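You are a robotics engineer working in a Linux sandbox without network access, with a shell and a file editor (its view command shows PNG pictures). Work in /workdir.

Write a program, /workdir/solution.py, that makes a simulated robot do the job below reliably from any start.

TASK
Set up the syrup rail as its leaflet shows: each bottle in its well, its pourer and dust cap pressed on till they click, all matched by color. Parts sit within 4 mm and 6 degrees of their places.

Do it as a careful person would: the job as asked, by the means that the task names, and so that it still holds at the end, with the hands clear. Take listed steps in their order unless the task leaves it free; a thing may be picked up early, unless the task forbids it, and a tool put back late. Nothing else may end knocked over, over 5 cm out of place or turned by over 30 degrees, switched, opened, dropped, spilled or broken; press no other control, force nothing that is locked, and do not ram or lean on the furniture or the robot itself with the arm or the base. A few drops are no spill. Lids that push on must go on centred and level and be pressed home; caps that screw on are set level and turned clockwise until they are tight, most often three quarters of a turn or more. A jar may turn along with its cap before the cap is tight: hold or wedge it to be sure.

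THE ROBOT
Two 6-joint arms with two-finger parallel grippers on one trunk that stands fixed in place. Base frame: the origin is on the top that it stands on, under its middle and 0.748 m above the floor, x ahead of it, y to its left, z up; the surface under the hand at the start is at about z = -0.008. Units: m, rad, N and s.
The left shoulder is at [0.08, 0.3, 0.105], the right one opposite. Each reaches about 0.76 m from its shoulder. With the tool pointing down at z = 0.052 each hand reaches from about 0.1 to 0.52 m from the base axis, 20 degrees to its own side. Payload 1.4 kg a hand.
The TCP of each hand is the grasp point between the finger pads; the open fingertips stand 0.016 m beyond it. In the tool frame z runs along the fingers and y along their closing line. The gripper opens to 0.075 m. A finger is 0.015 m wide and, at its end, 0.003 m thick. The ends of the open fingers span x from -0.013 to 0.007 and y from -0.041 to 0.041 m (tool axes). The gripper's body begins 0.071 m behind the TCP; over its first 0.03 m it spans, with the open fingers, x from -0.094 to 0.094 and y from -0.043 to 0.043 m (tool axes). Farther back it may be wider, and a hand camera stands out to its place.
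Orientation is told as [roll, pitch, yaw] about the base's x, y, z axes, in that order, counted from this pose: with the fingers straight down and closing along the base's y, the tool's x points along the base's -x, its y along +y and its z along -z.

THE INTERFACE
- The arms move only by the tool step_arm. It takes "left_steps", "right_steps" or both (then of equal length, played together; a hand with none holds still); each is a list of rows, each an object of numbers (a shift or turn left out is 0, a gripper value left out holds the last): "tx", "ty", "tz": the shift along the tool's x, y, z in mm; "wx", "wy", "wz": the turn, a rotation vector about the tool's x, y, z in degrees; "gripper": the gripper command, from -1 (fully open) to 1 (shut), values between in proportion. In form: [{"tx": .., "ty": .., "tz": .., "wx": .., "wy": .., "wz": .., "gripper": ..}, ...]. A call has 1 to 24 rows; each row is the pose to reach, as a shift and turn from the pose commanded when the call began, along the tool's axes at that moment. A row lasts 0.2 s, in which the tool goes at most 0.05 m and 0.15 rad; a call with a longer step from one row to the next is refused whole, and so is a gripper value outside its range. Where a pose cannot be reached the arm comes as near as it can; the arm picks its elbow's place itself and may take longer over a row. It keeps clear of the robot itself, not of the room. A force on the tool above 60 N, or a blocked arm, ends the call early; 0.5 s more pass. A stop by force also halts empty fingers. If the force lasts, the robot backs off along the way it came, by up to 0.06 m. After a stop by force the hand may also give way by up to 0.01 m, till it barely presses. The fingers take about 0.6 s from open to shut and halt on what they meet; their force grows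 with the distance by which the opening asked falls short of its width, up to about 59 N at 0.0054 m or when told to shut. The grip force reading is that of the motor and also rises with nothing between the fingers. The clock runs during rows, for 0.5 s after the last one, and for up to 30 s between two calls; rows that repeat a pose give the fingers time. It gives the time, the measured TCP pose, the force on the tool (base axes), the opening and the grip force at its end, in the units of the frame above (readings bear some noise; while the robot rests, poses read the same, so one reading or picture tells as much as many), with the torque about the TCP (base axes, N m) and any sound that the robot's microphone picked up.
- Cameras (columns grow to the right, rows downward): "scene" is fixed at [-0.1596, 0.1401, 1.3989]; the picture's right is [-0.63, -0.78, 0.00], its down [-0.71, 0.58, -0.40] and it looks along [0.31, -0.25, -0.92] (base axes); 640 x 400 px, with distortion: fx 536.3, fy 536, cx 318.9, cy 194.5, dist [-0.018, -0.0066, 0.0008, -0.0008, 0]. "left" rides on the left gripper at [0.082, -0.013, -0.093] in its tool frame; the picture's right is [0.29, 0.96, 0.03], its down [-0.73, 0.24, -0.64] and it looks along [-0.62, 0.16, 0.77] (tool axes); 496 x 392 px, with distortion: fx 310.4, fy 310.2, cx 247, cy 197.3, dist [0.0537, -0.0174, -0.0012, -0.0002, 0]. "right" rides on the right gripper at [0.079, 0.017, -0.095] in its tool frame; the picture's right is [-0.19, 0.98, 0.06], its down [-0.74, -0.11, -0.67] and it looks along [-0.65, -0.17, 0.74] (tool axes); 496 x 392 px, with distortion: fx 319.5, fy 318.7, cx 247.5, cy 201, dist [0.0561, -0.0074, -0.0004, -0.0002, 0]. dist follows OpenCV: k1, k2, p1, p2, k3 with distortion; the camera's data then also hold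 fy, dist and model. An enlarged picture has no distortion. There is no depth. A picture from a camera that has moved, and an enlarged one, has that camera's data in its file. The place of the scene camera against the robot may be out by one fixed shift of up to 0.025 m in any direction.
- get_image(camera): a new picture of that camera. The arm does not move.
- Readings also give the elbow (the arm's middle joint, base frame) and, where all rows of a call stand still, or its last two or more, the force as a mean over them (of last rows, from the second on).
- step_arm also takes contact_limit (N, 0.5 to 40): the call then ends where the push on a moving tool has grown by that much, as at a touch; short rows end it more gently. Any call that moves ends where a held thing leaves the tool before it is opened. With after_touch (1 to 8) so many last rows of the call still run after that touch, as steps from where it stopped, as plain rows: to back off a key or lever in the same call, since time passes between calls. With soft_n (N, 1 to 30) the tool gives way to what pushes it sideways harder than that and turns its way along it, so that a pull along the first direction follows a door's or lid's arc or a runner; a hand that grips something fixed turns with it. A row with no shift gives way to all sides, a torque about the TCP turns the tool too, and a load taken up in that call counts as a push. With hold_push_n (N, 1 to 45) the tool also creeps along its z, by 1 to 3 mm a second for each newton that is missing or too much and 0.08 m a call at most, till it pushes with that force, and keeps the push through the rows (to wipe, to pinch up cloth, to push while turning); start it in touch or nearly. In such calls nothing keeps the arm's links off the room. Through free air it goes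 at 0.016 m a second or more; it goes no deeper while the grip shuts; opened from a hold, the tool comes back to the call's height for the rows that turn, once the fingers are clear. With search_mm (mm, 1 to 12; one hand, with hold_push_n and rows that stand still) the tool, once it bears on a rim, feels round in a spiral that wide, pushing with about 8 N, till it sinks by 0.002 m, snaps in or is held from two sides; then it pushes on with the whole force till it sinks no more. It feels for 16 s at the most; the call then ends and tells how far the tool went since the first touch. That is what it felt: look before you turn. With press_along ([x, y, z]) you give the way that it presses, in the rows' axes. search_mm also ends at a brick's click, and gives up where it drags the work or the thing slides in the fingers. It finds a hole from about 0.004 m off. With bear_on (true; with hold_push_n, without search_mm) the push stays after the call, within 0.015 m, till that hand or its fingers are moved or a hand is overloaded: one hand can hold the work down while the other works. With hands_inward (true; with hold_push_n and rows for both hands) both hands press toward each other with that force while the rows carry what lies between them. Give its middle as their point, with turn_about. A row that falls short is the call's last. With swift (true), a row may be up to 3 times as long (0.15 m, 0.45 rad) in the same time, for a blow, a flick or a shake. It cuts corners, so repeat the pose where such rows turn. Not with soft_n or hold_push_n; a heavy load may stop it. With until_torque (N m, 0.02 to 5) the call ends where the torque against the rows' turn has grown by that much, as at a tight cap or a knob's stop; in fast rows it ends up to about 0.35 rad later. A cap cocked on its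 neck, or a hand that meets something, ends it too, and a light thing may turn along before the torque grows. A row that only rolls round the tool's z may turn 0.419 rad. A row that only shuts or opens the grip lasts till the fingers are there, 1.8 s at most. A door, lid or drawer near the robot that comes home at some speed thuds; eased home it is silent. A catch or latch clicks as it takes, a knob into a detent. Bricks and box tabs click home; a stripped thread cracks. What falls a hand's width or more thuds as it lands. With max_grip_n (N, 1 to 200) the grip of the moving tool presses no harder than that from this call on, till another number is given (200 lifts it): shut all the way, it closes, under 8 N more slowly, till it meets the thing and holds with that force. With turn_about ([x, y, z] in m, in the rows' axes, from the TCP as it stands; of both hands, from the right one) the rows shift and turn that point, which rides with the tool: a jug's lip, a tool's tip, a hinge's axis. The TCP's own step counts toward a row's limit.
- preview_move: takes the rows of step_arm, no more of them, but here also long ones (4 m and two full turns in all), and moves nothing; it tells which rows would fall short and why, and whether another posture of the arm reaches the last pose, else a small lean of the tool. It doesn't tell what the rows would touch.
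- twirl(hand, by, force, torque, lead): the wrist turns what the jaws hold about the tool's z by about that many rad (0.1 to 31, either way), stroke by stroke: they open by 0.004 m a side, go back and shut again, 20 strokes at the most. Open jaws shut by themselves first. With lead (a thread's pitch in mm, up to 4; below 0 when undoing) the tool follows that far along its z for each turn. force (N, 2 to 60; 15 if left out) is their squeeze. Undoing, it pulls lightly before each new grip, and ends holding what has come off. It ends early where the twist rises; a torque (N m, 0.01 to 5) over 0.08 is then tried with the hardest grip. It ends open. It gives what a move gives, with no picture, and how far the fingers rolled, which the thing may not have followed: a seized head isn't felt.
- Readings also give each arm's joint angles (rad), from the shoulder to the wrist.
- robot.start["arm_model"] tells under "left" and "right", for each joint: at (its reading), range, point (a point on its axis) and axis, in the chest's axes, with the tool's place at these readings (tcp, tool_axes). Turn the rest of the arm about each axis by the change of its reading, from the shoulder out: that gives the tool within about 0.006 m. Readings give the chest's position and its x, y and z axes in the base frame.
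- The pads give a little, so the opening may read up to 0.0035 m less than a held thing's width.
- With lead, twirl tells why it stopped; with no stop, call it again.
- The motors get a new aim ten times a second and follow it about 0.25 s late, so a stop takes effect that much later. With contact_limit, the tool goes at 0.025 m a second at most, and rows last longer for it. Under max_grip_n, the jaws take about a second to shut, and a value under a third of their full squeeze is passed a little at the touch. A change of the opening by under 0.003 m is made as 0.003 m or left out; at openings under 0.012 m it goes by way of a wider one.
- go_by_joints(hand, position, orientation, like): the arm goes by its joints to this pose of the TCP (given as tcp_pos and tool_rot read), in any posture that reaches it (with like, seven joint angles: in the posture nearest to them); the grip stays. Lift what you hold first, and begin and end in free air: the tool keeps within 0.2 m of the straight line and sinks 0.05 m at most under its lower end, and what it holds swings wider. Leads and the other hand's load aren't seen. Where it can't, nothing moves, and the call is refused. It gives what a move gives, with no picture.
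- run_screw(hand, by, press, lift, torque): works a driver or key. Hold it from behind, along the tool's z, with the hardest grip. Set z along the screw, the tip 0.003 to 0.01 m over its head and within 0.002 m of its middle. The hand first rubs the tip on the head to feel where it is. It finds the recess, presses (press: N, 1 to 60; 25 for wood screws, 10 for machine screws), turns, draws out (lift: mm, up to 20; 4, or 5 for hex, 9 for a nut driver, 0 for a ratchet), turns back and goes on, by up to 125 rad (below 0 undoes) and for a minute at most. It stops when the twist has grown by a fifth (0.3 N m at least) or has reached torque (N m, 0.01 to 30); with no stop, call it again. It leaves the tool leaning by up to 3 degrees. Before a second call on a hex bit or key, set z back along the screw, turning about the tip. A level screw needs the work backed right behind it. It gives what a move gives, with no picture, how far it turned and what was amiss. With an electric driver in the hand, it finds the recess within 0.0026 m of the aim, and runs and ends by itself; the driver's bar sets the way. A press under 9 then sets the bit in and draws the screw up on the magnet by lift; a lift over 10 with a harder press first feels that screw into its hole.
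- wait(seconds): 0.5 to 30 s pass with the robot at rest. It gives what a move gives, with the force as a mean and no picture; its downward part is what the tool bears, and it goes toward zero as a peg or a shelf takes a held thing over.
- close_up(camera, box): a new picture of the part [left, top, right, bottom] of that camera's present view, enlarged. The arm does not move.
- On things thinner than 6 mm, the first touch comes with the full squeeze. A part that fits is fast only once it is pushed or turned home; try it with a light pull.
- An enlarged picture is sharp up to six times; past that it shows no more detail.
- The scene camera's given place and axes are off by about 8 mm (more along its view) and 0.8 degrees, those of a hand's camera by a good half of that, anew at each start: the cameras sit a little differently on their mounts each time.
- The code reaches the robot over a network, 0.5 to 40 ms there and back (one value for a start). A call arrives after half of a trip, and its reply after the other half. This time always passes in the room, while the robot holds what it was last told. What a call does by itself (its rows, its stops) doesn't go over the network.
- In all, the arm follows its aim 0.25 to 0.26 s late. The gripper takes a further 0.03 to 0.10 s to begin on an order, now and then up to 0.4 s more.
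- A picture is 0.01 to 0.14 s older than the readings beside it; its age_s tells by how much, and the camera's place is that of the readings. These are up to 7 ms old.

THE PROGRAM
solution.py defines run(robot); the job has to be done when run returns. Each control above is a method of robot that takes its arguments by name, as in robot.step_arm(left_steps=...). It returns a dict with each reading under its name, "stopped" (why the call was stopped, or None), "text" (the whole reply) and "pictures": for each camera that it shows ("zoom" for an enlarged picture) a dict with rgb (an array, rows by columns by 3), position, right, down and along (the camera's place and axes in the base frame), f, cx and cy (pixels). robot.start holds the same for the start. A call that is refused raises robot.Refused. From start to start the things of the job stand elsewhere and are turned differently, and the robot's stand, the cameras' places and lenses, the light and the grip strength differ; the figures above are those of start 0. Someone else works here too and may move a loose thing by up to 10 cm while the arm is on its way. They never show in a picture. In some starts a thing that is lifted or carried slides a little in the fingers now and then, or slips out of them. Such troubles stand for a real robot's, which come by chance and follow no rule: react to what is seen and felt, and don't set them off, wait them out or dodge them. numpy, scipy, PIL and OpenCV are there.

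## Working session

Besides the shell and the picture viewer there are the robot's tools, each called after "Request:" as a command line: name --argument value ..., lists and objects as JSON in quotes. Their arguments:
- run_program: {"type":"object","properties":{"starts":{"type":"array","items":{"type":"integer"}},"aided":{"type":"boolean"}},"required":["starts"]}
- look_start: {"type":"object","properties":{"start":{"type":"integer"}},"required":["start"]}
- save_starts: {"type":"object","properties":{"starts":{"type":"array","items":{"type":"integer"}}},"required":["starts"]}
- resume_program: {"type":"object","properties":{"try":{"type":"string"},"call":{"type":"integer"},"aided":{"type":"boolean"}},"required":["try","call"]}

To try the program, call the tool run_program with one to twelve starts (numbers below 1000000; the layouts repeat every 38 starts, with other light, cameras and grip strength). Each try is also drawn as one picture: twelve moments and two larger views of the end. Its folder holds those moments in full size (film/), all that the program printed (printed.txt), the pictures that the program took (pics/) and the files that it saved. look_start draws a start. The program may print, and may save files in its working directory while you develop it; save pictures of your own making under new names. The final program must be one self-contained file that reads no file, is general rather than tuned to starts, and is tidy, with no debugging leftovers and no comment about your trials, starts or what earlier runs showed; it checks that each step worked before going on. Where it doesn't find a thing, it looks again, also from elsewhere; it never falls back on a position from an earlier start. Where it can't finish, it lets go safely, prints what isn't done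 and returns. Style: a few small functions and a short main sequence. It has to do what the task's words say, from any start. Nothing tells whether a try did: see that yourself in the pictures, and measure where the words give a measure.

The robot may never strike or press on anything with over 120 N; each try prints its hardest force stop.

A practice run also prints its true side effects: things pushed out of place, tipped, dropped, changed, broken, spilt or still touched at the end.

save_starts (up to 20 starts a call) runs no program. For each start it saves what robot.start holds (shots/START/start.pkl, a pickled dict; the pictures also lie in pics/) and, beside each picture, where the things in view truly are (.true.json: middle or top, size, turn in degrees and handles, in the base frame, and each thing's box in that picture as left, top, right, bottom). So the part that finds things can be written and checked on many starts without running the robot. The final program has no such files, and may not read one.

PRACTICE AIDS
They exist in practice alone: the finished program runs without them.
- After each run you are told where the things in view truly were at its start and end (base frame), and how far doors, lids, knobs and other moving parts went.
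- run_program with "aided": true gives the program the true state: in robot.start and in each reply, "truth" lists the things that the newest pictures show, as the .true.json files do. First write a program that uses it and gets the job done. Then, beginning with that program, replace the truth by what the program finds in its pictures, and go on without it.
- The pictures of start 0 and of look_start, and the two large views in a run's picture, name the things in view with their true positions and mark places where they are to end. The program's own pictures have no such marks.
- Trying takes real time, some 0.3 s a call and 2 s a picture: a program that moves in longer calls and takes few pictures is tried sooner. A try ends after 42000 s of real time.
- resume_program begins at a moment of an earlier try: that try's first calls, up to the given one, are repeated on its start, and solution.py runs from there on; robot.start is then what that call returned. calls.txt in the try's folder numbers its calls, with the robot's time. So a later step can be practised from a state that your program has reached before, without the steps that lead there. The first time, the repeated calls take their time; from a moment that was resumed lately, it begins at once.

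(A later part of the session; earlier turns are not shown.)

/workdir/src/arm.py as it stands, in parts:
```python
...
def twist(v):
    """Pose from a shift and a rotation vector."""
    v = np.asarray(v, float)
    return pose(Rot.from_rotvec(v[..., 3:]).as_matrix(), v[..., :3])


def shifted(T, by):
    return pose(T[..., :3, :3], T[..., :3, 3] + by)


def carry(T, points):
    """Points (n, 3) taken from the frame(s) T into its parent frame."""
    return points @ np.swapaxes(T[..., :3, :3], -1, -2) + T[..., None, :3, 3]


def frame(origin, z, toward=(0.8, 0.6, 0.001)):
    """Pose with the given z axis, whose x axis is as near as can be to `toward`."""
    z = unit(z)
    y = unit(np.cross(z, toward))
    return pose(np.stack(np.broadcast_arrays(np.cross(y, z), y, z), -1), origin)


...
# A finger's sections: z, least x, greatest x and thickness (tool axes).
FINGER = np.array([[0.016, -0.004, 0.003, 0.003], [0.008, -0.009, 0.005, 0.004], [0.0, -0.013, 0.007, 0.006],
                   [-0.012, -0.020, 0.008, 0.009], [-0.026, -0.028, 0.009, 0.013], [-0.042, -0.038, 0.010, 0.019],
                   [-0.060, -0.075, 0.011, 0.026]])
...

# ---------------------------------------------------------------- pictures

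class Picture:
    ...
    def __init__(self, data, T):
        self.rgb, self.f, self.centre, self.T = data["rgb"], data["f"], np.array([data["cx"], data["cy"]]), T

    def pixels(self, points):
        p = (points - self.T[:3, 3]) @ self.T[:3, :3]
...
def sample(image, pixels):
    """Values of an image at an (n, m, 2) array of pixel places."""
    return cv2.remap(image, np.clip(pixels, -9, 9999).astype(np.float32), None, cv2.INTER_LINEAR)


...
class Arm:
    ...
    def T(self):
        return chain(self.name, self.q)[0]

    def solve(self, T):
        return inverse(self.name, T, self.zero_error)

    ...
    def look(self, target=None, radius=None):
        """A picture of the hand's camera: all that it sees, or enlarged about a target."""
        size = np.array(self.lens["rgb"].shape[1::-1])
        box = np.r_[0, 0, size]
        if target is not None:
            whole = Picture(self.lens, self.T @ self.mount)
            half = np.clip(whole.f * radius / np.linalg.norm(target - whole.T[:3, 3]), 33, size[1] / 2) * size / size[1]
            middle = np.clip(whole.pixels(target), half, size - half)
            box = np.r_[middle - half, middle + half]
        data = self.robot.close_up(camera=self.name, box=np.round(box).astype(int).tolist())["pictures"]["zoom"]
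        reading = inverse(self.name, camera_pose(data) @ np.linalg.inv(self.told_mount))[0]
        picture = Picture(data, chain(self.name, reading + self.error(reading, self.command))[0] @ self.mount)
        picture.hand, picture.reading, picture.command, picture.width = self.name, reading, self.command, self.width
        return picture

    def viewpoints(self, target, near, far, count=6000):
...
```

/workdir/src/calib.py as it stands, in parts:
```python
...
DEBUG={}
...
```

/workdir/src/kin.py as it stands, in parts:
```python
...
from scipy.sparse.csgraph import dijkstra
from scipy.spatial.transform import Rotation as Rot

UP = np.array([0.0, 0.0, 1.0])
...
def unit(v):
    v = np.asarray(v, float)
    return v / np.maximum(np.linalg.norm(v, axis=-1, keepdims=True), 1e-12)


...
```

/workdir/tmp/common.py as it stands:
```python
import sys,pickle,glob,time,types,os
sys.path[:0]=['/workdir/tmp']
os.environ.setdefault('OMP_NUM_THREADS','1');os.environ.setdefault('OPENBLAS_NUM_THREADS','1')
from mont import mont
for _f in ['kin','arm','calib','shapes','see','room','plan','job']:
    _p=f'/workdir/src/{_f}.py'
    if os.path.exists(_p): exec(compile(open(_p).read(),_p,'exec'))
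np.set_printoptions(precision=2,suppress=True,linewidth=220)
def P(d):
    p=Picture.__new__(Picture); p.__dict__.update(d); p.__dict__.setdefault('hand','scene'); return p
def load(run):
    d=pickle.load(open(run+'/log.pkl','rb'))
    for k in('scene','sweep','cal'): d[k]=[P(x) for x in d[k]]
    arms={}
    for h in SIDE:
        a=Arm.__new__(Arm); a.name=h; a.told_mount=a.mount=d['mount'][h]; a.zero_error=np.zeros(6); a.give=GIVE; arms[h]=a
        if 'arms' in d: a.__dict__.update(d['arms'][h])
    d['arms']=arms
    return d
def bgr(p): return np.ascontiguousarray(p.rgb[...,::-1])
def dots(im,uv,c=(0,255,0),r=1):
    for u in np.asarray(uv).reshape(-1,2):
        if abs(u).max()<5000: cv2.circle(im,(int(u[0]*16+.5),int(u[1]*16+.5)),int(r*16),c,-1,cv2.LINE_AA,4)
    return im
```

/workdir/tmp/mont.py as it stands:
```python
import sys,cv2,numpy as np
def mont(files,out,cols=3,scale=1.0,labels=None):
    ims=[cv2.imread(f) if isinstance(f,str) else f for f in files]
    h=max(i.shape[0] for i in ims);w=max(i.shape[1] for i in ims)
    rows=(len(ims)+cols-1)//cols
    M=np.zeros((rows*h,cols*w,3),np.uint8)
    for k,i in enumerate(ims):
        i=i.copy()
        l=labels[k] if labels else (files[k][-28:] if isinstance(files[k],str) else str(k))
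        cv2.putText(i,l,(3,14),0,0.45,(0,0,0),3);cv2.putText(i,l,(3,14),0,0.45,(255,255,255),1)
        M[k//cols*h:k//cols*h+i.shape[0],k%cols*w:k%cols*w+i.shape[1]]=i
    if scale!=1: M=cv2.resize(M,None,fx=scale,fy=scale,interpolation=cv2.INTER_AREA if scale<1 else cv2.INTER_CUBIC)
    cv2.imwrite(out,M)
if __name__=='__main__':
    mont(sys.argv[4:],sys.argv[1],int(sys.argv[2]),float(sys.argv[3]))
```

View /workdir/tmp/a.png

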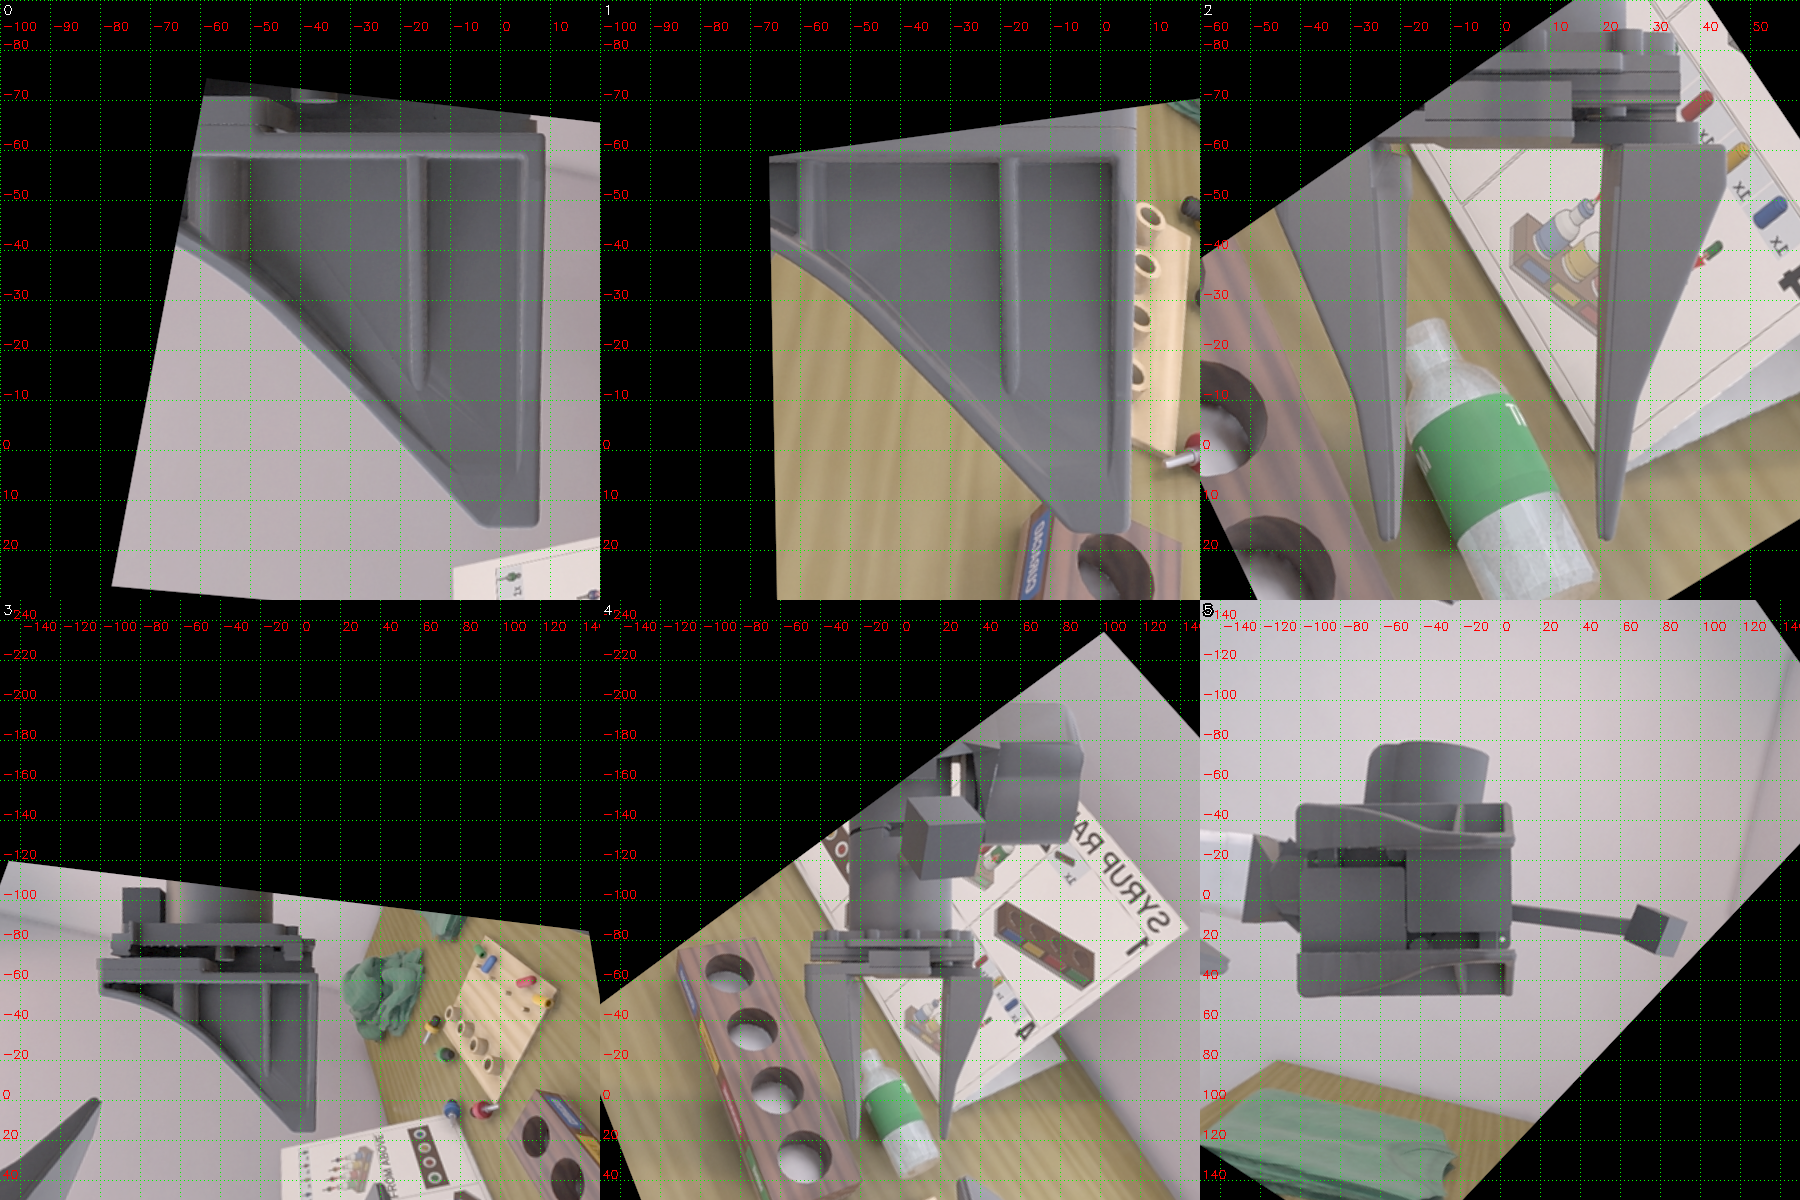

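```bash
cd /workdir && python3 - <<'EOF'
s=open('src/arm.py').read()
a=s.index("FINGER = np.array"); b=s.index("# ---------------------------------------------------------------- pictures")
s=s[:a]+'''FINGER = np.array([[0.016, -0.005, 0.0065, 0.003], [-0.010, -0.030, 0.007, 0.008],
                   [-0.035, -0.057, 0.007, 0.017], [-0.054, -0.095, 0.007, 0.024]])


def hand_balls(width, mount):
    """Balls (x, y, z, radius in tool axes) that fill the fingers, the gripper's body and its camera."""
    balls = []
    for z in (0.0145, 0.009, 0.002, -0.007, -0.018, -0.032, -0.046, -0.062):
        low, high, thick = (np.interp(-z, -FINGER[:, 0], column) for column in FINGER.T[1:])
        balls += [[x, side * (width + thick) / 2, z, thick / 2] for side in (-1, 1)
                  for x in np.linspace(low + thick / 2, high - thick / 2, 3 + (z < 0.005))]
    balls += [[x, y, -0.076, 0.018] for x in (-0.078, -0.044, -0.01) for y in (-0.028, 0, 0.028)]
    lens = mount[:3, 3] - 0.012 * mount[:3, 2]
    balls += [[*lens, 0.019]] + [[*p, 0.009] for p in np.linspace(lens, [-0.02, 0, -0.13], 6)[1:-1]]
    return np.array(balls + [[-0.044, 0, z, 0.034] for z in (-0.12, -0.15, -0.18)])


def hand_blocks(width, margin):
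    """Corners of convex blocks that cover the fingers and the palm (tool axes)."""
    grown = FINGER + margin * np.array([1, -1, 1, 1])
    blocks = [[[x, side * (width / 2 + y), z] for z, low, high, thick in grown[i:i + 2] for x in (low, high) for y in (0, thick)]
              for side in (-1, 1) for i in range(len(FINGER) - 1)]
    return np.array(blocks + [list(itertools.product((-0.1, 0.007 + margin), (-0.07, 0.07), (margin - 0.054, -0.075)))])


'''+s[b:]
open('src/arm.py','w').write(s)
s=open('src/kin.py').read()
s=s.replace("from scipy.spatial.transform","from scipy.spatial import ConvexHull\nfrom scipy.spatial.transform")
open('src/kin.py','w').write(s)
EOF
cat tmp/v1.py; python3 tmp/v1.py 17 bottle,rail
```

```text
exec(open('/workdir/tmp/common.py').read())
s=sys.argv[1]; d=load(f'runs/009_start{s}')
ims=[]
for c in d['close']:
    p=P(c); im=bgr(p); t=d['truth'][p.name]
    dots(im,p.pixels(np.array(t['centre'])),(255,0,255),3)
    cv2.putText(im,f"{p.name} {p.hand[0]} tilt{t['tilt']}",(5,15),0,.5,(0,0,0),1)
    ims.append(im)
print(len(ims),[i.shape for i in ims[:3]])
sel=[i for i,c in enumerate(d['close']) if c['name'].split()[-1] in sys.argv[2].split(',')]
mont([cv2.resize(ims[i],(496,392)) for i in sel],'tmp/a.png',4)
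28 [(388, 496, 3), (388, 496, 3), (388, 496, 3)]
```

View /workdir/tmp/a.png

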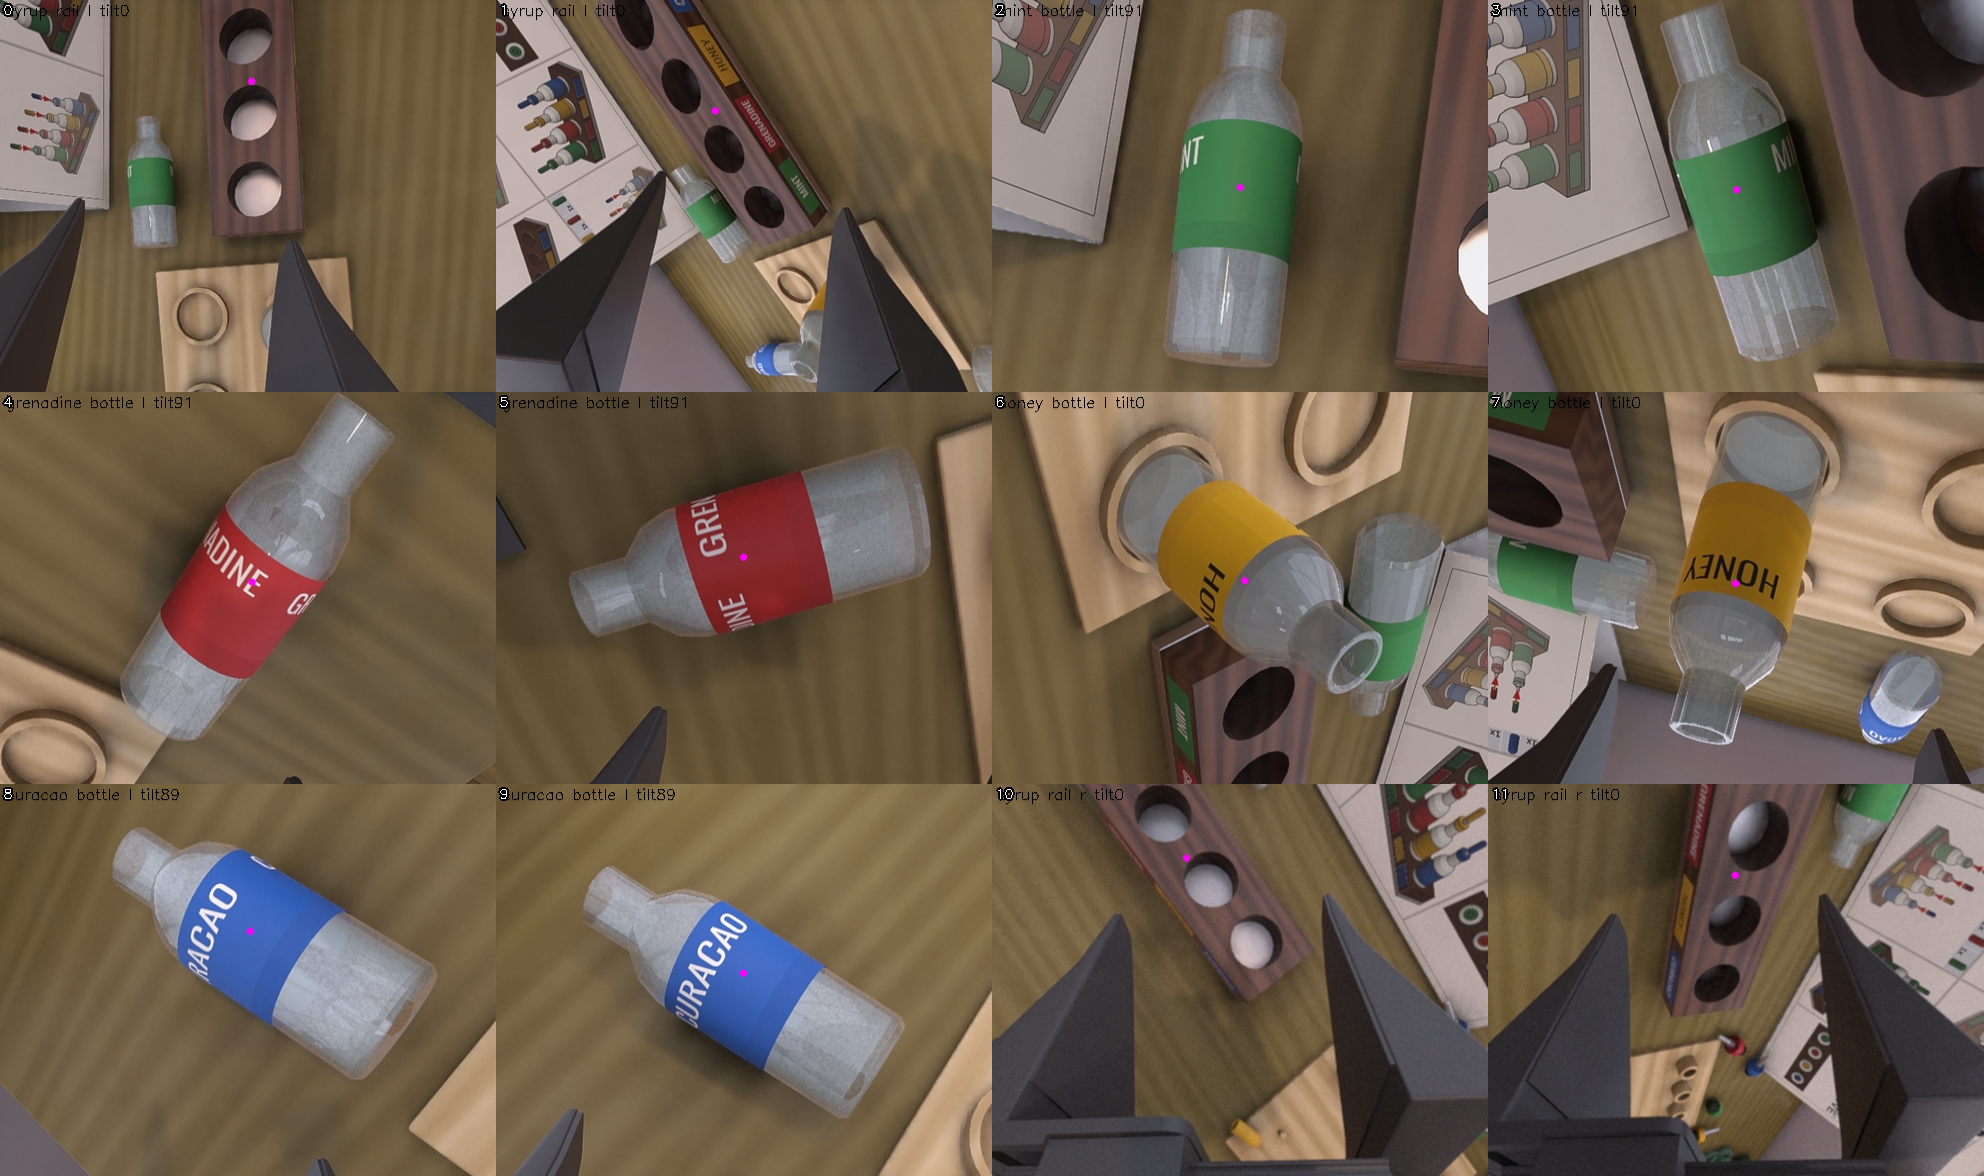

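```bash
cd /workdir && cat > src/shapes.py <<'EOF'


# ---------------------------------------------------------------- shapes, and fitting them to pictures

ROOM, TINT, HOLE, BLACK, STEEL, GLASS, WOOD, RING = range(8)
HUES = {"green": 133.0, "red": 356.0, "yellow": 41.0, "blue": 221.0}


def lathe(*rows, at=((0, 0),)):
    """Cone bands (x, y, z0, r0, z1, r1, material) from rows (z, radius, material up to there) in mm."""
    return np.array([[x, y, a[0], a[1], b[0] + 0.05 * (a[0] == b[0]), b[1], 1000 * b[2]]
                     for x, y in at for a, b in zip(rows, rows[1:])]) / 1000


WELLS = [(x, 0) for x in (-102, -34, 34, 102)]
RINGS = [(x, 0) for x in (-81, -27, 27, 81)]
SHAPES = {
    "bottle": lathe((0, 0), (0, 22, GLASS), (3, 24, GLASS), (41, 24, GLASS), (41, 24.2, TINT), (86, 24.2, TINT), (86, 24, TINT),
                    (92, 24, GLASS), (102, 20.5, GLASS), (112, 12, GLASS), (135, 12, GLASS), (135, 9, GLASS), (112, 9, GLASS)),
    "pourer": lathe((0, 0), (0, 6.75, BLACK), (3, 8.4, BLACK), (20, 8.4, BLACK), (20, 13, TINT), (21, 14, TINT), (31, 14, TINT),
                    (32, 13, TINT), (32, 5.9, TINT), (41, 5.9, STEEL), (41, 3.25, STEEL), (64.5, 3.25, STEEL), (67, 1.9, STEEL), (67, 0, STEEL)),
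    "cap": lathe((26, 0), (26, 3.5, HOLE), (2, 3.5, HOLE), (0, 5, TINT), (0, 7.2, TINT), (26, 7.2, TINT), (29.5, 6.5, TINT),
                 (32, 4.2, TINT), (32, 0, TINT)),
    "rail": lathe((45, 34), (45, 25.5, WOOD), (5, 25.5, BLACK), at=WELLS),
    "board": lathe((8, 15), (28, 15, RING), (28, 10, RING), (8, 10, HOLE), at=RINGS),
}


def tint(rgb, colour):
    """How strongly pixels show one of the four colours, from 0 to 1."""
    hsv = cv2.cvtColor(np.asarray(rgb, np.float32), cv2.COLOR_RGB2HSV)
    off = (hsv[..., 0] - HUES[colour] + 180) % 360 - 180
    wide, power = {"green": (35, 1), "red": (14, 1), "yellow": (14, 3), "blue": (25, 1)}[colour]
    return np.exp(-(off / wide) ** 2) * (hsv[..., 1] * hsv[..., 2] / (hsv[..., 2] + 6)) ** power


def likeness(rgb, colour):
    """How much pixels look like each material."""
    light = np.log(rgb.max(-1) + 15) / 2
    pale = np.log(rgb.min(-1) + 15)
    return np.stack([0 * light, 1.5 * tint(rgb, colour or "red"), -light, -light, 0 * light, pale - light, 0 * light, 0 * light])


class Body:
    """A thing of known shape with its pose and its size factor."""

    def __init__(self, kind, colour, T, size):
        self.kind, self.colour, self.T, self.size = kind, colour, T, size

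    def at(self, T):
        return Body(self.kind, self.colour, T, self.size)

    def point(self, z, x=0.0, y=0.0):
        return self.T[:3, :3] @ [x, y, z] * self.size + self.T[:3, 3]

    def hits(self, eye, rays):
        """Distance to the surface that each ray meets first, and its material."""
        x, y, z0, r0, z1, r1, material = SHAPES[self.kind].T
        ox, oy, oz = (eye - self.T[:3, 3]) @ self.T[:3, :3] / self.size
        dx, dy, dz = (rays @ self.T[:3, :3]).T[..., None]
        slope = (r1 - r0) / (z1 - z0)
        r = r0 + slope * (oz - z0)
        a, b = dx ** 2 + dy ** 2 - (slope * dz) ** 2, (ox - x) * dx + (oy - y) * dy - r * slope * dz
        square = b ** 2 - a * ((ox - x) ** 2 + (oy - y) ** 2 - r ** 2)
        far = (np.multiply.outer([-1, 1], np.sqrt(np.abs(square))) - b) / a
        far = np.where((square > 0) & (far > 0) & ((oz + far * dz - z0) * (oz + far * dz - z1) <= 0), far, np.inf).min(0)
        return far.min(1) * self.size, np.where(np.isfinite(far.min(1)), material[far.argmin(1)], ROOM).astype(int)

    def contour(self, eye):
        """Points on the edges that an eye sees, their normals, and the materials behind and ahead of them."""
        local_eye = (eye - self.T[:3, 3]) @ self.T[:3, :3] / self.size
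        spacing = {"cap": 0.001, "pourer": 0.0014}.get(self.kind, 0.003)
        points, tangents = [], []
        for x, y, z0, r0, z1, r1, material in SHAPES[self.kind]:
            turn = np.linspace(0, 2 * np.pi, int(2 * np.pi * r1 / spacing), endpoint=False)
            points.append(np.c_[x + r1 * np.cos(turn), y + r1 * np.sin(turn), z1 + 0 * turn])
            tangents.append(np.c_[-np.sin(turn), np.cos(turn), 0 * turn])
            ex, ey, ez = local_eye - [x, y, z0]
            grazing = (r0 + ez * (r1 - r0) / (z1 - z0)) / np.hypot(ex, ey)
            count = round(np.hypot(z1 - z0, r1 - r0) / spacing)
            for turn in np.arctan2(ey, ex) + np.arccos(grazing) * np.array([-1, 1]) if abs(grazing) < 1 and count else []:
                a, b = (np.array([x + r * np.cos(turn), y + r * np.sin(turn), z]) for z, r in ((z0, r0), (z1, r1)))
                points.append(a + (np.arange(count)[:, None] + 0.5) / count * (b - a))
                tangents.append(np.tile(b - a, (count, 1)))
        points = carry(self.T, np.concatenate(points) * self.size)
        normals = unit(np.cross(points - eye, np.concatenate(tangents) @ self.T[:3, :3].T))
        sides = np.array([self.hits(eye, unit(points + step * normals - eye))[1] for step in (-4e-5, 4e-5)])
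        real = (sides[0] != sides[1]) & ((self.kind != "rail") | (sides.min(0) != ROOM))
        return points[real], normals[real], sides[:, real]


def in_sight(picture, points, others=()):
    """Which points are inside the picture and hidden neither by the camera's own hand nor by other bodies."""
    eye = picture.T[:3, 3]
    pixels = picture.pixels(points)
    seen = ((pixels > 3) & (pixels < np.array(picture.rgb.shape[1::-1]) - 4)).all(1)
    ways = (points - eye) @ picture.T[:3, :3]
    for planes in picture.blocks:
        closing = ways @ planes[:, :3].T
        cut = -planes[:, 3] / np.where(closing == 0, 1e-12, closing)
        seen &= np.where(closing < 0, cut, 0).max(1) > np.where(closing >= 0, cut, 1).min(1).clip(None, 1)
    for other in others:
        seen &= other.hits(eye, unit(points - eye))[0] > np.linalg.norm(ways, axis=1)
    return seen


def edges(body, picture, reach, others=()):
    """Contour points, their normals, how far along those the picture shows the edge, and how clearly (0 to 1)."""
    points, normals, sides = body.contour(picture.T[:3, 3])
    seen = in_sight(picture, points, others)
    points, normals, sides = points[seen], normals[seen], sides[:, seen]
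    if not len(points):
        return points, normals, np.zeros(0), np.zeros(0)
    pixel = np.linalg.norm(points - picture.T[:3, 3], axis=1).mean() / picture.f
    step = max(reach / 10, 0.7 * pixel)
    steps = np.arange(-13, 14) * step
    along = unit(np.cross(normals, points - picture.T[:3, 3]))
    lines = points[:, None] + steps[:, None] * normals[:, None]
    rgb = np.mean([sample(picture.rgb, picture.pixels(lines + shift * step * along[:, None])) for shift in (-1.5, 0, 1.5)], 0)
    rise = lambda v: (v[:, 4:] + v[:, 3:-1] - v[:, 1:-3] - v[:, :-4]) / 2
    like, each = likeness(rgb, body.colour), np.arange(len(points))
    sharp = np.linalg.norm(rise(rgb), axis=-1)
    plain = np.isin(sides, (ROOM, STEEL, RING)).all(0)[:, None]
    clear = np.where(plain, sharp / 300, np.sqrt(rise(like[sides[1], each] - like[sides[0], each]).clip(0) * sharp / 200))
    best = 1 + (clear * np.exp(-0.5 * (steps[2:-2] / reach) ** 2))[:, 1:-1].argmax(1)
    best = (best + np.argmax([sharp[each, best + k] for k in (-1, 0, 1)], 0) - 1).clip(1, 21)
    before, top, after = (sharp[each, best + k] for k in (-1, 0, 1))
    between = ((after - before) / np.maximum(4 * top - 2 * before - 2 * after, 1e-6)).clip(-1, 1)
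    trust = np.where((sides == TINT).any(0) | (sides == BLACK).any(0), 1, np.where((sides == GLASS).any(0), 0.3, 0.6))
    return points, normals, steps[2 + best] + between * step, trust * np.tanh(clear[each, best] / 0.15) ** 2


def fit(body, pictures, reaches, spread=(0.02, 0.02, 0.02, 0.5, 0.5, 0.5, 0), others=(), play=0.0015):
    """The body moved so that its edges lie on those in the pictures, and the share of edges that then do.

    `spread` tells how well its shift, turn (own axes) and size are known. All cameras but the last may be off by `play`."""
    scale = np.r_[spread, np.full(3 * len(pictures) - 3, play), 0, 0, 0]
    x = np.zeros(len(scale))
    moved = body.at(body.T)
    for reach in reaches:
        rows, misses, weights = [], [], []
        for i, picture in enumerate(pictures):
            own = slice(7 + 3 * i, 10 + 3 * i)
            seen = moved.at(shifted(moved.T, (x * scale)[own]))
            points, normals, miss, clear = edges(seen, picture, reach, others)
            arm = points - seen.T[:3, 3]
            J = np.zeros((len(points), len(x)))
            J[:, :7] = np.c_[normals @ body.T[:3, :3], np.cross(arm, normals) @ body.T[:3, :3], (arm * normals).sum(1)]
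            J[:, own] = normals
            rows.append(J * scale), misses.append(miss), weights.append(clear)
        J, miss, clear = np.concatenate(rows), np.concatenate(misses), np.concatenate(weights)
        change = np.zeros(len(x))
        for tolerance in reach * np.array([1, 0.5, 0.3, 0.25]):
            agreement = clear / (1 + ((miss - J @ change) / tolerance) ** 2) ** 2
            weighted = J.T * agreement / (0.5 * reach) ** 2
            change = np.linalg.solve(weighted @ J + np.eye(len(x)), weighted @ miss - x)
        x += change
        moved = Body(body.kind, body.colour, body.T @ twist((x * scale)[:6]), body.size * (1 + x[6] * scale[6]))
    moved.shifts = (x * scale)[7:].reshape(-1, 3)
    return moved, agreement.sum() / (len(agreement) + 10)
EOF
python3 - <<'EOF'
s=open('/workdir/src/arm.py').read()
s=s.replace('''np.array([data["cx"], data["cy"]]), T
''','''np.array([data["cx"], data["cy"]]), T
        self.blocks = []
''')
s=s.replace('''self.name, reading, self.command, self.width
''','''self.name, reading, self.command, self.width
        picture.blocks = [ConvexHull(carry(np.linalg.inv(self.mount), block)).equations for block in hand_blocks(self.width, 0.0015)]
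''')
open('/workdir/src/arm.py','w').write(s)
s=open('/workdir/tmp/common.py').read()
s=s.replace('''    d['arms']=arms
''','''    d['arms']=arms
    d['close']=[P(x) for x in d.get('close',[])]
    for p in d['scene']: p.blocks=[]
    for p in d['close']+d['sweep']+d['cal']:
        p.blocks=[ConvexHull(carry(np.linalg.inv(arms[p.hand].mount), b)).equations for b in hand_blocks(p.width,.0015)]
''')
s+='''
def draw(p,bodies,reach=None,im=None):
    im=bgr(p) if im is None else im
    for b in bodies:
        o=[x for x in bodies if x is not b]
        pts,n,m,c=edges(b,p,reach or .001,o)
        dots(im,p.pixels(pts),(255,0,255),.8)
        if reach: dots(im,p.pixels((pts+n*m[:,None])[c>.15]),(255,255,0),.6)
    return im
COL={'mint':'green','grenadine':'red','honey':'yellow','curacao':'blue'}
def kc(name):
    w=name.split(); return w[-1],COL.get(w[0],w[0] if w[0] in HUES else None)
'''
open('/workdir/tmp/common.py','w').write(s)
EOF
python3 - <<'EOF'
exec(open('/workdir/tmp/common.py').read())
d=load('/workdir/runs/009_start17')
for n,t in d['truth'].items(): print(n,{k:v for k,v in t.items() if k not in('name','box')})
EOF
```

```text
syrup rail {'centre': [0.331, -0.167, 0.019], 'size': [0.271, 0.079, 0.042], 'yaw': -91.0, 'tilt': 0, 'foot_top_z': [-0.002, 0.04]}
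mint bottle {'centre': [0.438, -0.092, 0.018], 'size': [0.045, 0.045, 0.126], 'yaw': -177.0, 'tilt': 91, 'foot_top_z': [-0.014, 0.05]}
grenadine bottle {'centre': [0.179, 0.168, 0.018], 'size': [0.045, 0.045, 0.126], 'yaw': -82.0, 'tilt': 91, 'foot_top_z': [-0.009, 0.045]}
honey bottle {'centre': [0.307, 0.042, 0.068], 'size': [0.045, 0.045, 0.126], 'yaw': -84.0, 'tilt': 0, 'foot_top_z': [0.005, 0.131]}
curacao bottle {'centre': [0.533, 0.155, 0.02], 'size': [0.045, 0.045, 0.126], 'yaw': -89.0, 'tilt': 89, 'foot_top_z': [-0.013, 0.052]}
green pourer {'centre': [0.407, -0.575, 0.011], 'size': [0.026, 0.026, 0.063], 'yaw': 122.0, 'tilt': 90, 'foot_top_z': [-0.002, 0.024]}
green dust cap {'centre': [0.218, -0.603, 0.012], 'size': [0.013, 0.013, 0.03], 'yaw': -3.0, 'tilt': 90, 'foot_top_z': [0.005, 0.018]}
red pourer {'centre': [0.392, -0.402, 0.011], 'size': [0.026, 0.026, 0.063], 'yaw': -43.0, 'tilt': 90, 'foot_top_z': [-0.002, 0.024]}
red dust cap {'centre': [0.208, -0.45, 0.012], 'size': [0.013, 0.013, 0.03], 'yaw': 29.0, 'tilt': 90, 'foot_top_z': [0.005, 0.018]}
yellow pourer {'centre': [0.4, -0.652, 0.011], 'size': [0.026, 0.026, 0.063], 'yaw': 173.0, 'tilt': 90, 'foot_top_z': [-0.002, 0.024]}
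yellow dust cap {'centre': [0.215, -0.402, 0.012], 'size': [0.013, 0.013, 0.03], 'yaw': 24.0, 'tilt': 90, 'foot_top_z': [0.005, 0.018]}
blue pourer {'centre': [0.452, -0.465, 0.014], 'size': [0.026, 0.026, 0.063], 'yaw': 168.0, 'tilt': 73, 'foot_top_z': [-0.012, 0.039]}
blue dust cap {'centre': [0.224, -0.558, 0.012], 'size': [0.013, 0.013, 0.03], 'yaw': 53.0, 'tilt': 90, 'foot_top_z': [0.005, 0.018]}
pourer board {'centre': [0.287, -0.509, 0.011], 'size': [0.225, 0.187, 0.026], 'yaw': -90.0, 'tilt': 0, 'foot_top_z': [-0.002, 0.024]}
syrup bottle board {'centre': [0.353, 0.089, 0.005], 'size': [0.187, 0.187, 0.015], 'yaw': -90.0, 'tilt': 0, 'foot_top_z': [-0.002, 0.013]}
folded green t-shirt {'centre': [0.082, -0.843, 0.026], 'corners': [[-0.113, -0.956, 0.022], [0.196, -0.996, 0.034], [0.228, -0.716, 0.034], [-0.059, -0.689, 0.032]], 'top_z': 0.037}
syrup rail leaflet {'centre': [0.573, -0.288, 0.127], 'size': [0.409, 0.188, 0.258], 'yaw': -95.0, 'tilt': 0, 'foot_top_z': [-0.002, 0.256]}
```

```bash
cd /workdir && cat > src/see.py <<'EOF'


# ---------------------------------------------------------------- recognising the parts

# Height of the middle of the coloured band, its radius, and the part's length.
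BAND = {"bottle": (0.0635, 0.024, 0.135), "pourer": (0.026, 0.014, 0.067), "cap": (0.0155, 0.0072, 0.032)}


def blobs(picture, colour):
    """Viewing ray and solid angle of each patch of a colour."""
    strength = cv2.blur(tint(picture.rgb, colour), (2, 2))
    mask = cv2.morphologyEx((strength > 0.3).astype(np.uint8), cv2.MORPH_OPEN, np.ones((3, 3), np.uint8))
    _, _, stats, middles = cv2.connectedComponentsWithStats(mask)
    rays = picture.rays(middles[1:])
    return rays, stats[1:, 4] * (rays @ picture.T[:3, 2]) ** 3 / picture.f ** 2


def resemblance(body, picture, middle):
    """How well the body's materials match those in the picture around a place."""
    eye = picture.T[:3, 3]
    grid = np.linspace(-0.65, 0.65, 26) * BAND[body.kind][2]
    points = carry(frame(middle, middle - eye), np.array([[x, y, 0] for x in grid for y in grid]))
    points = points[in_sight(picture, points)]
    if len(points) < 50:
        return 0.0
    like = likeness(sample(picture.rgb, picture.pixels(points[None])).astype(float), body.colour)[:, 0]
    found = body.hits(eye, unit(points - eye))[1]
    match = lambda mask, value: unit(mask - mask.mean()) @ unit(value - value.mean())
    second = {"bottle": GLASS, "pourer": BLACK, "cap": HOLE}[body.kind]
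    return 0.7 * match(np.isin(found, (TINT, HOLE)), like[TINT]) + 0.3 * match(found == second, like[second])


def recognise(kind, colour, size, near, pictures):
    """The pose of a part whose coloured band is near a place, standing or lying, and how well it fits."""
    height, radius, length = BAND[kind]
    A, b = 0.02 * np.eye(3), 0.02 * near
    for picture in pictures:
        eye = picture.T[:3, 3]
        rays, spans = blobs(picture, colour)
        if len(rays):
            ray = rays[np.argmax(np.minimum(spans * np.sum((near - eye) ** 2), radius ** 2)
                                 / (np.sum(np.cross(rays, near - eye) ** 2, 1) + radius ** 2))]
            across = np.eye(3) - np.outer(ray, ray)
            A, b = A + across, b + across @ eye
    middle = np.linalg.solve(A, b)
    turns = np.arange(16) * np.pi / 8
    axes = unit(np.r_[[UP, -UP], np.c_[np.cos(turns), np.sin(turns), 0 * turns + 0.1 * (kind == "pourer")]])
    guesses = [Body(kind, colour, frame(middle - height * size * axis, axis), size) for axis in axes]
    guesses.sort(key=lambda body: -sum(resemblance(body, p, middle) for p in pictures))
    reaches = np.sqrt(radius / 0.014) * np.array([0.005, 0.004, 0.003, 0.002, 0.0012, 0.0012])

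    def refined(body):
        body, score = fit(body, pictures, reaches)
        return body, score * np.mean([resemblance(body, p, middle) for p in pictures])

    best = max((refined(body) for body in guesses[:3]), key=lambda found: found[1])
    flipped = refined(best[0].at(best[0].T @ twist([0, 0, 2 * height * size, np.pi, 0, 0])))
    DEBUG['flip']=(best[1],flipped[1])
    return max(best, flipped, key=lambda found: found[1])
EOF
cat > tmp/f1.py <<'EOF'
exec(open('/workdir/tmp/common.py').read())
kinds=sys.argv[2].split(',')
ims=[];res=[]
for s in sys.argv[1].split(','):
    d=load(f'runs/009_start{s}'); size=d['truth']['syrup rail']['size'][0]/.29
    for n,t in d['truth'].items():
        k,c=kc(n)
        if k not in kinds: continue
        ps=[p for p in d['close'] if p.name==n]
        if not ps: continue
        t0=time.time()
        b,sc=recognise(k,c,size,np.array(t['centre']),ps)
        res.append((s,n,b.T,size))
        print(s,n,'sc %.2f'%sc,np.array(DEBUG['flip']),'err',((b.point(BAND[k][2]/2)-t['centre'])*1000).round(1),'tilt %.0f/%d'%(np.degrees(np.arccos(b.T[2,2])),t['tilt']),'sh',(b.shifts[0]*1000).round(1),'%.1fs'%(time.time()-t0))
        ims+=[draw(p,[b]) for p in ps]
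pickle.dump(res,open('tmp/fits_%s.pkl'%kinds[0],'wb'))
mont(ims[:16],'tmp/a.png',4)
EOF
python3 tmp/f1.py 17 pourer,cap
```

```text
17 green pourer sc 0.22 [0.22 0.05] err [ 2.5  3.4 -8.4] tilt 90/90 sh [-0.6  0.1 -0.3] 0.2s
17 green dust cap sc 0.19 [0.19 0.18] err [ 2.9  0.8 -6. ] tilt 91/90 sh [-1.   1.6  0. ] 0.2s
17 red pourer sc 0.31 [0.31 0.19] err [ 2.9  2.2 -5.6] tilt 90/90 sh [ 1.   0.5 -0.3] 0.2s
17 red dust cap sc 0.39 [0.39 0.26] err [ 2.9  1.1 -4.6] tilt 89/90 sh [-0.7 -0.1 -0.4] 0.2s
17 yellow pourer sc 0.31 [0.31 0.1 ] err [ 2.2  3.3 -7.6] tilt 91/90 sh [-0.4 -0.7  0.3] 0.2s
17 yellow dust cap sc 0.32 [0.32 0.26] err [ 2.6  1.  -2.5] tilt 90/90 sh [-0.3  1.1  0.2] 0.2s
17 blue pourer sc 0.27 [0.27 0.12] err [ 1.9  0.7 -7.7] tilt 72/73 sh [-0.1  0.1 -0.4] 0.2s
17 blue dust cap sc 0.31 [0.31 0.25] err [ 2.9  3.5 -5.4] tilt 89/90 sh [-1.7 -1.7 -0.2] 0.2s
```

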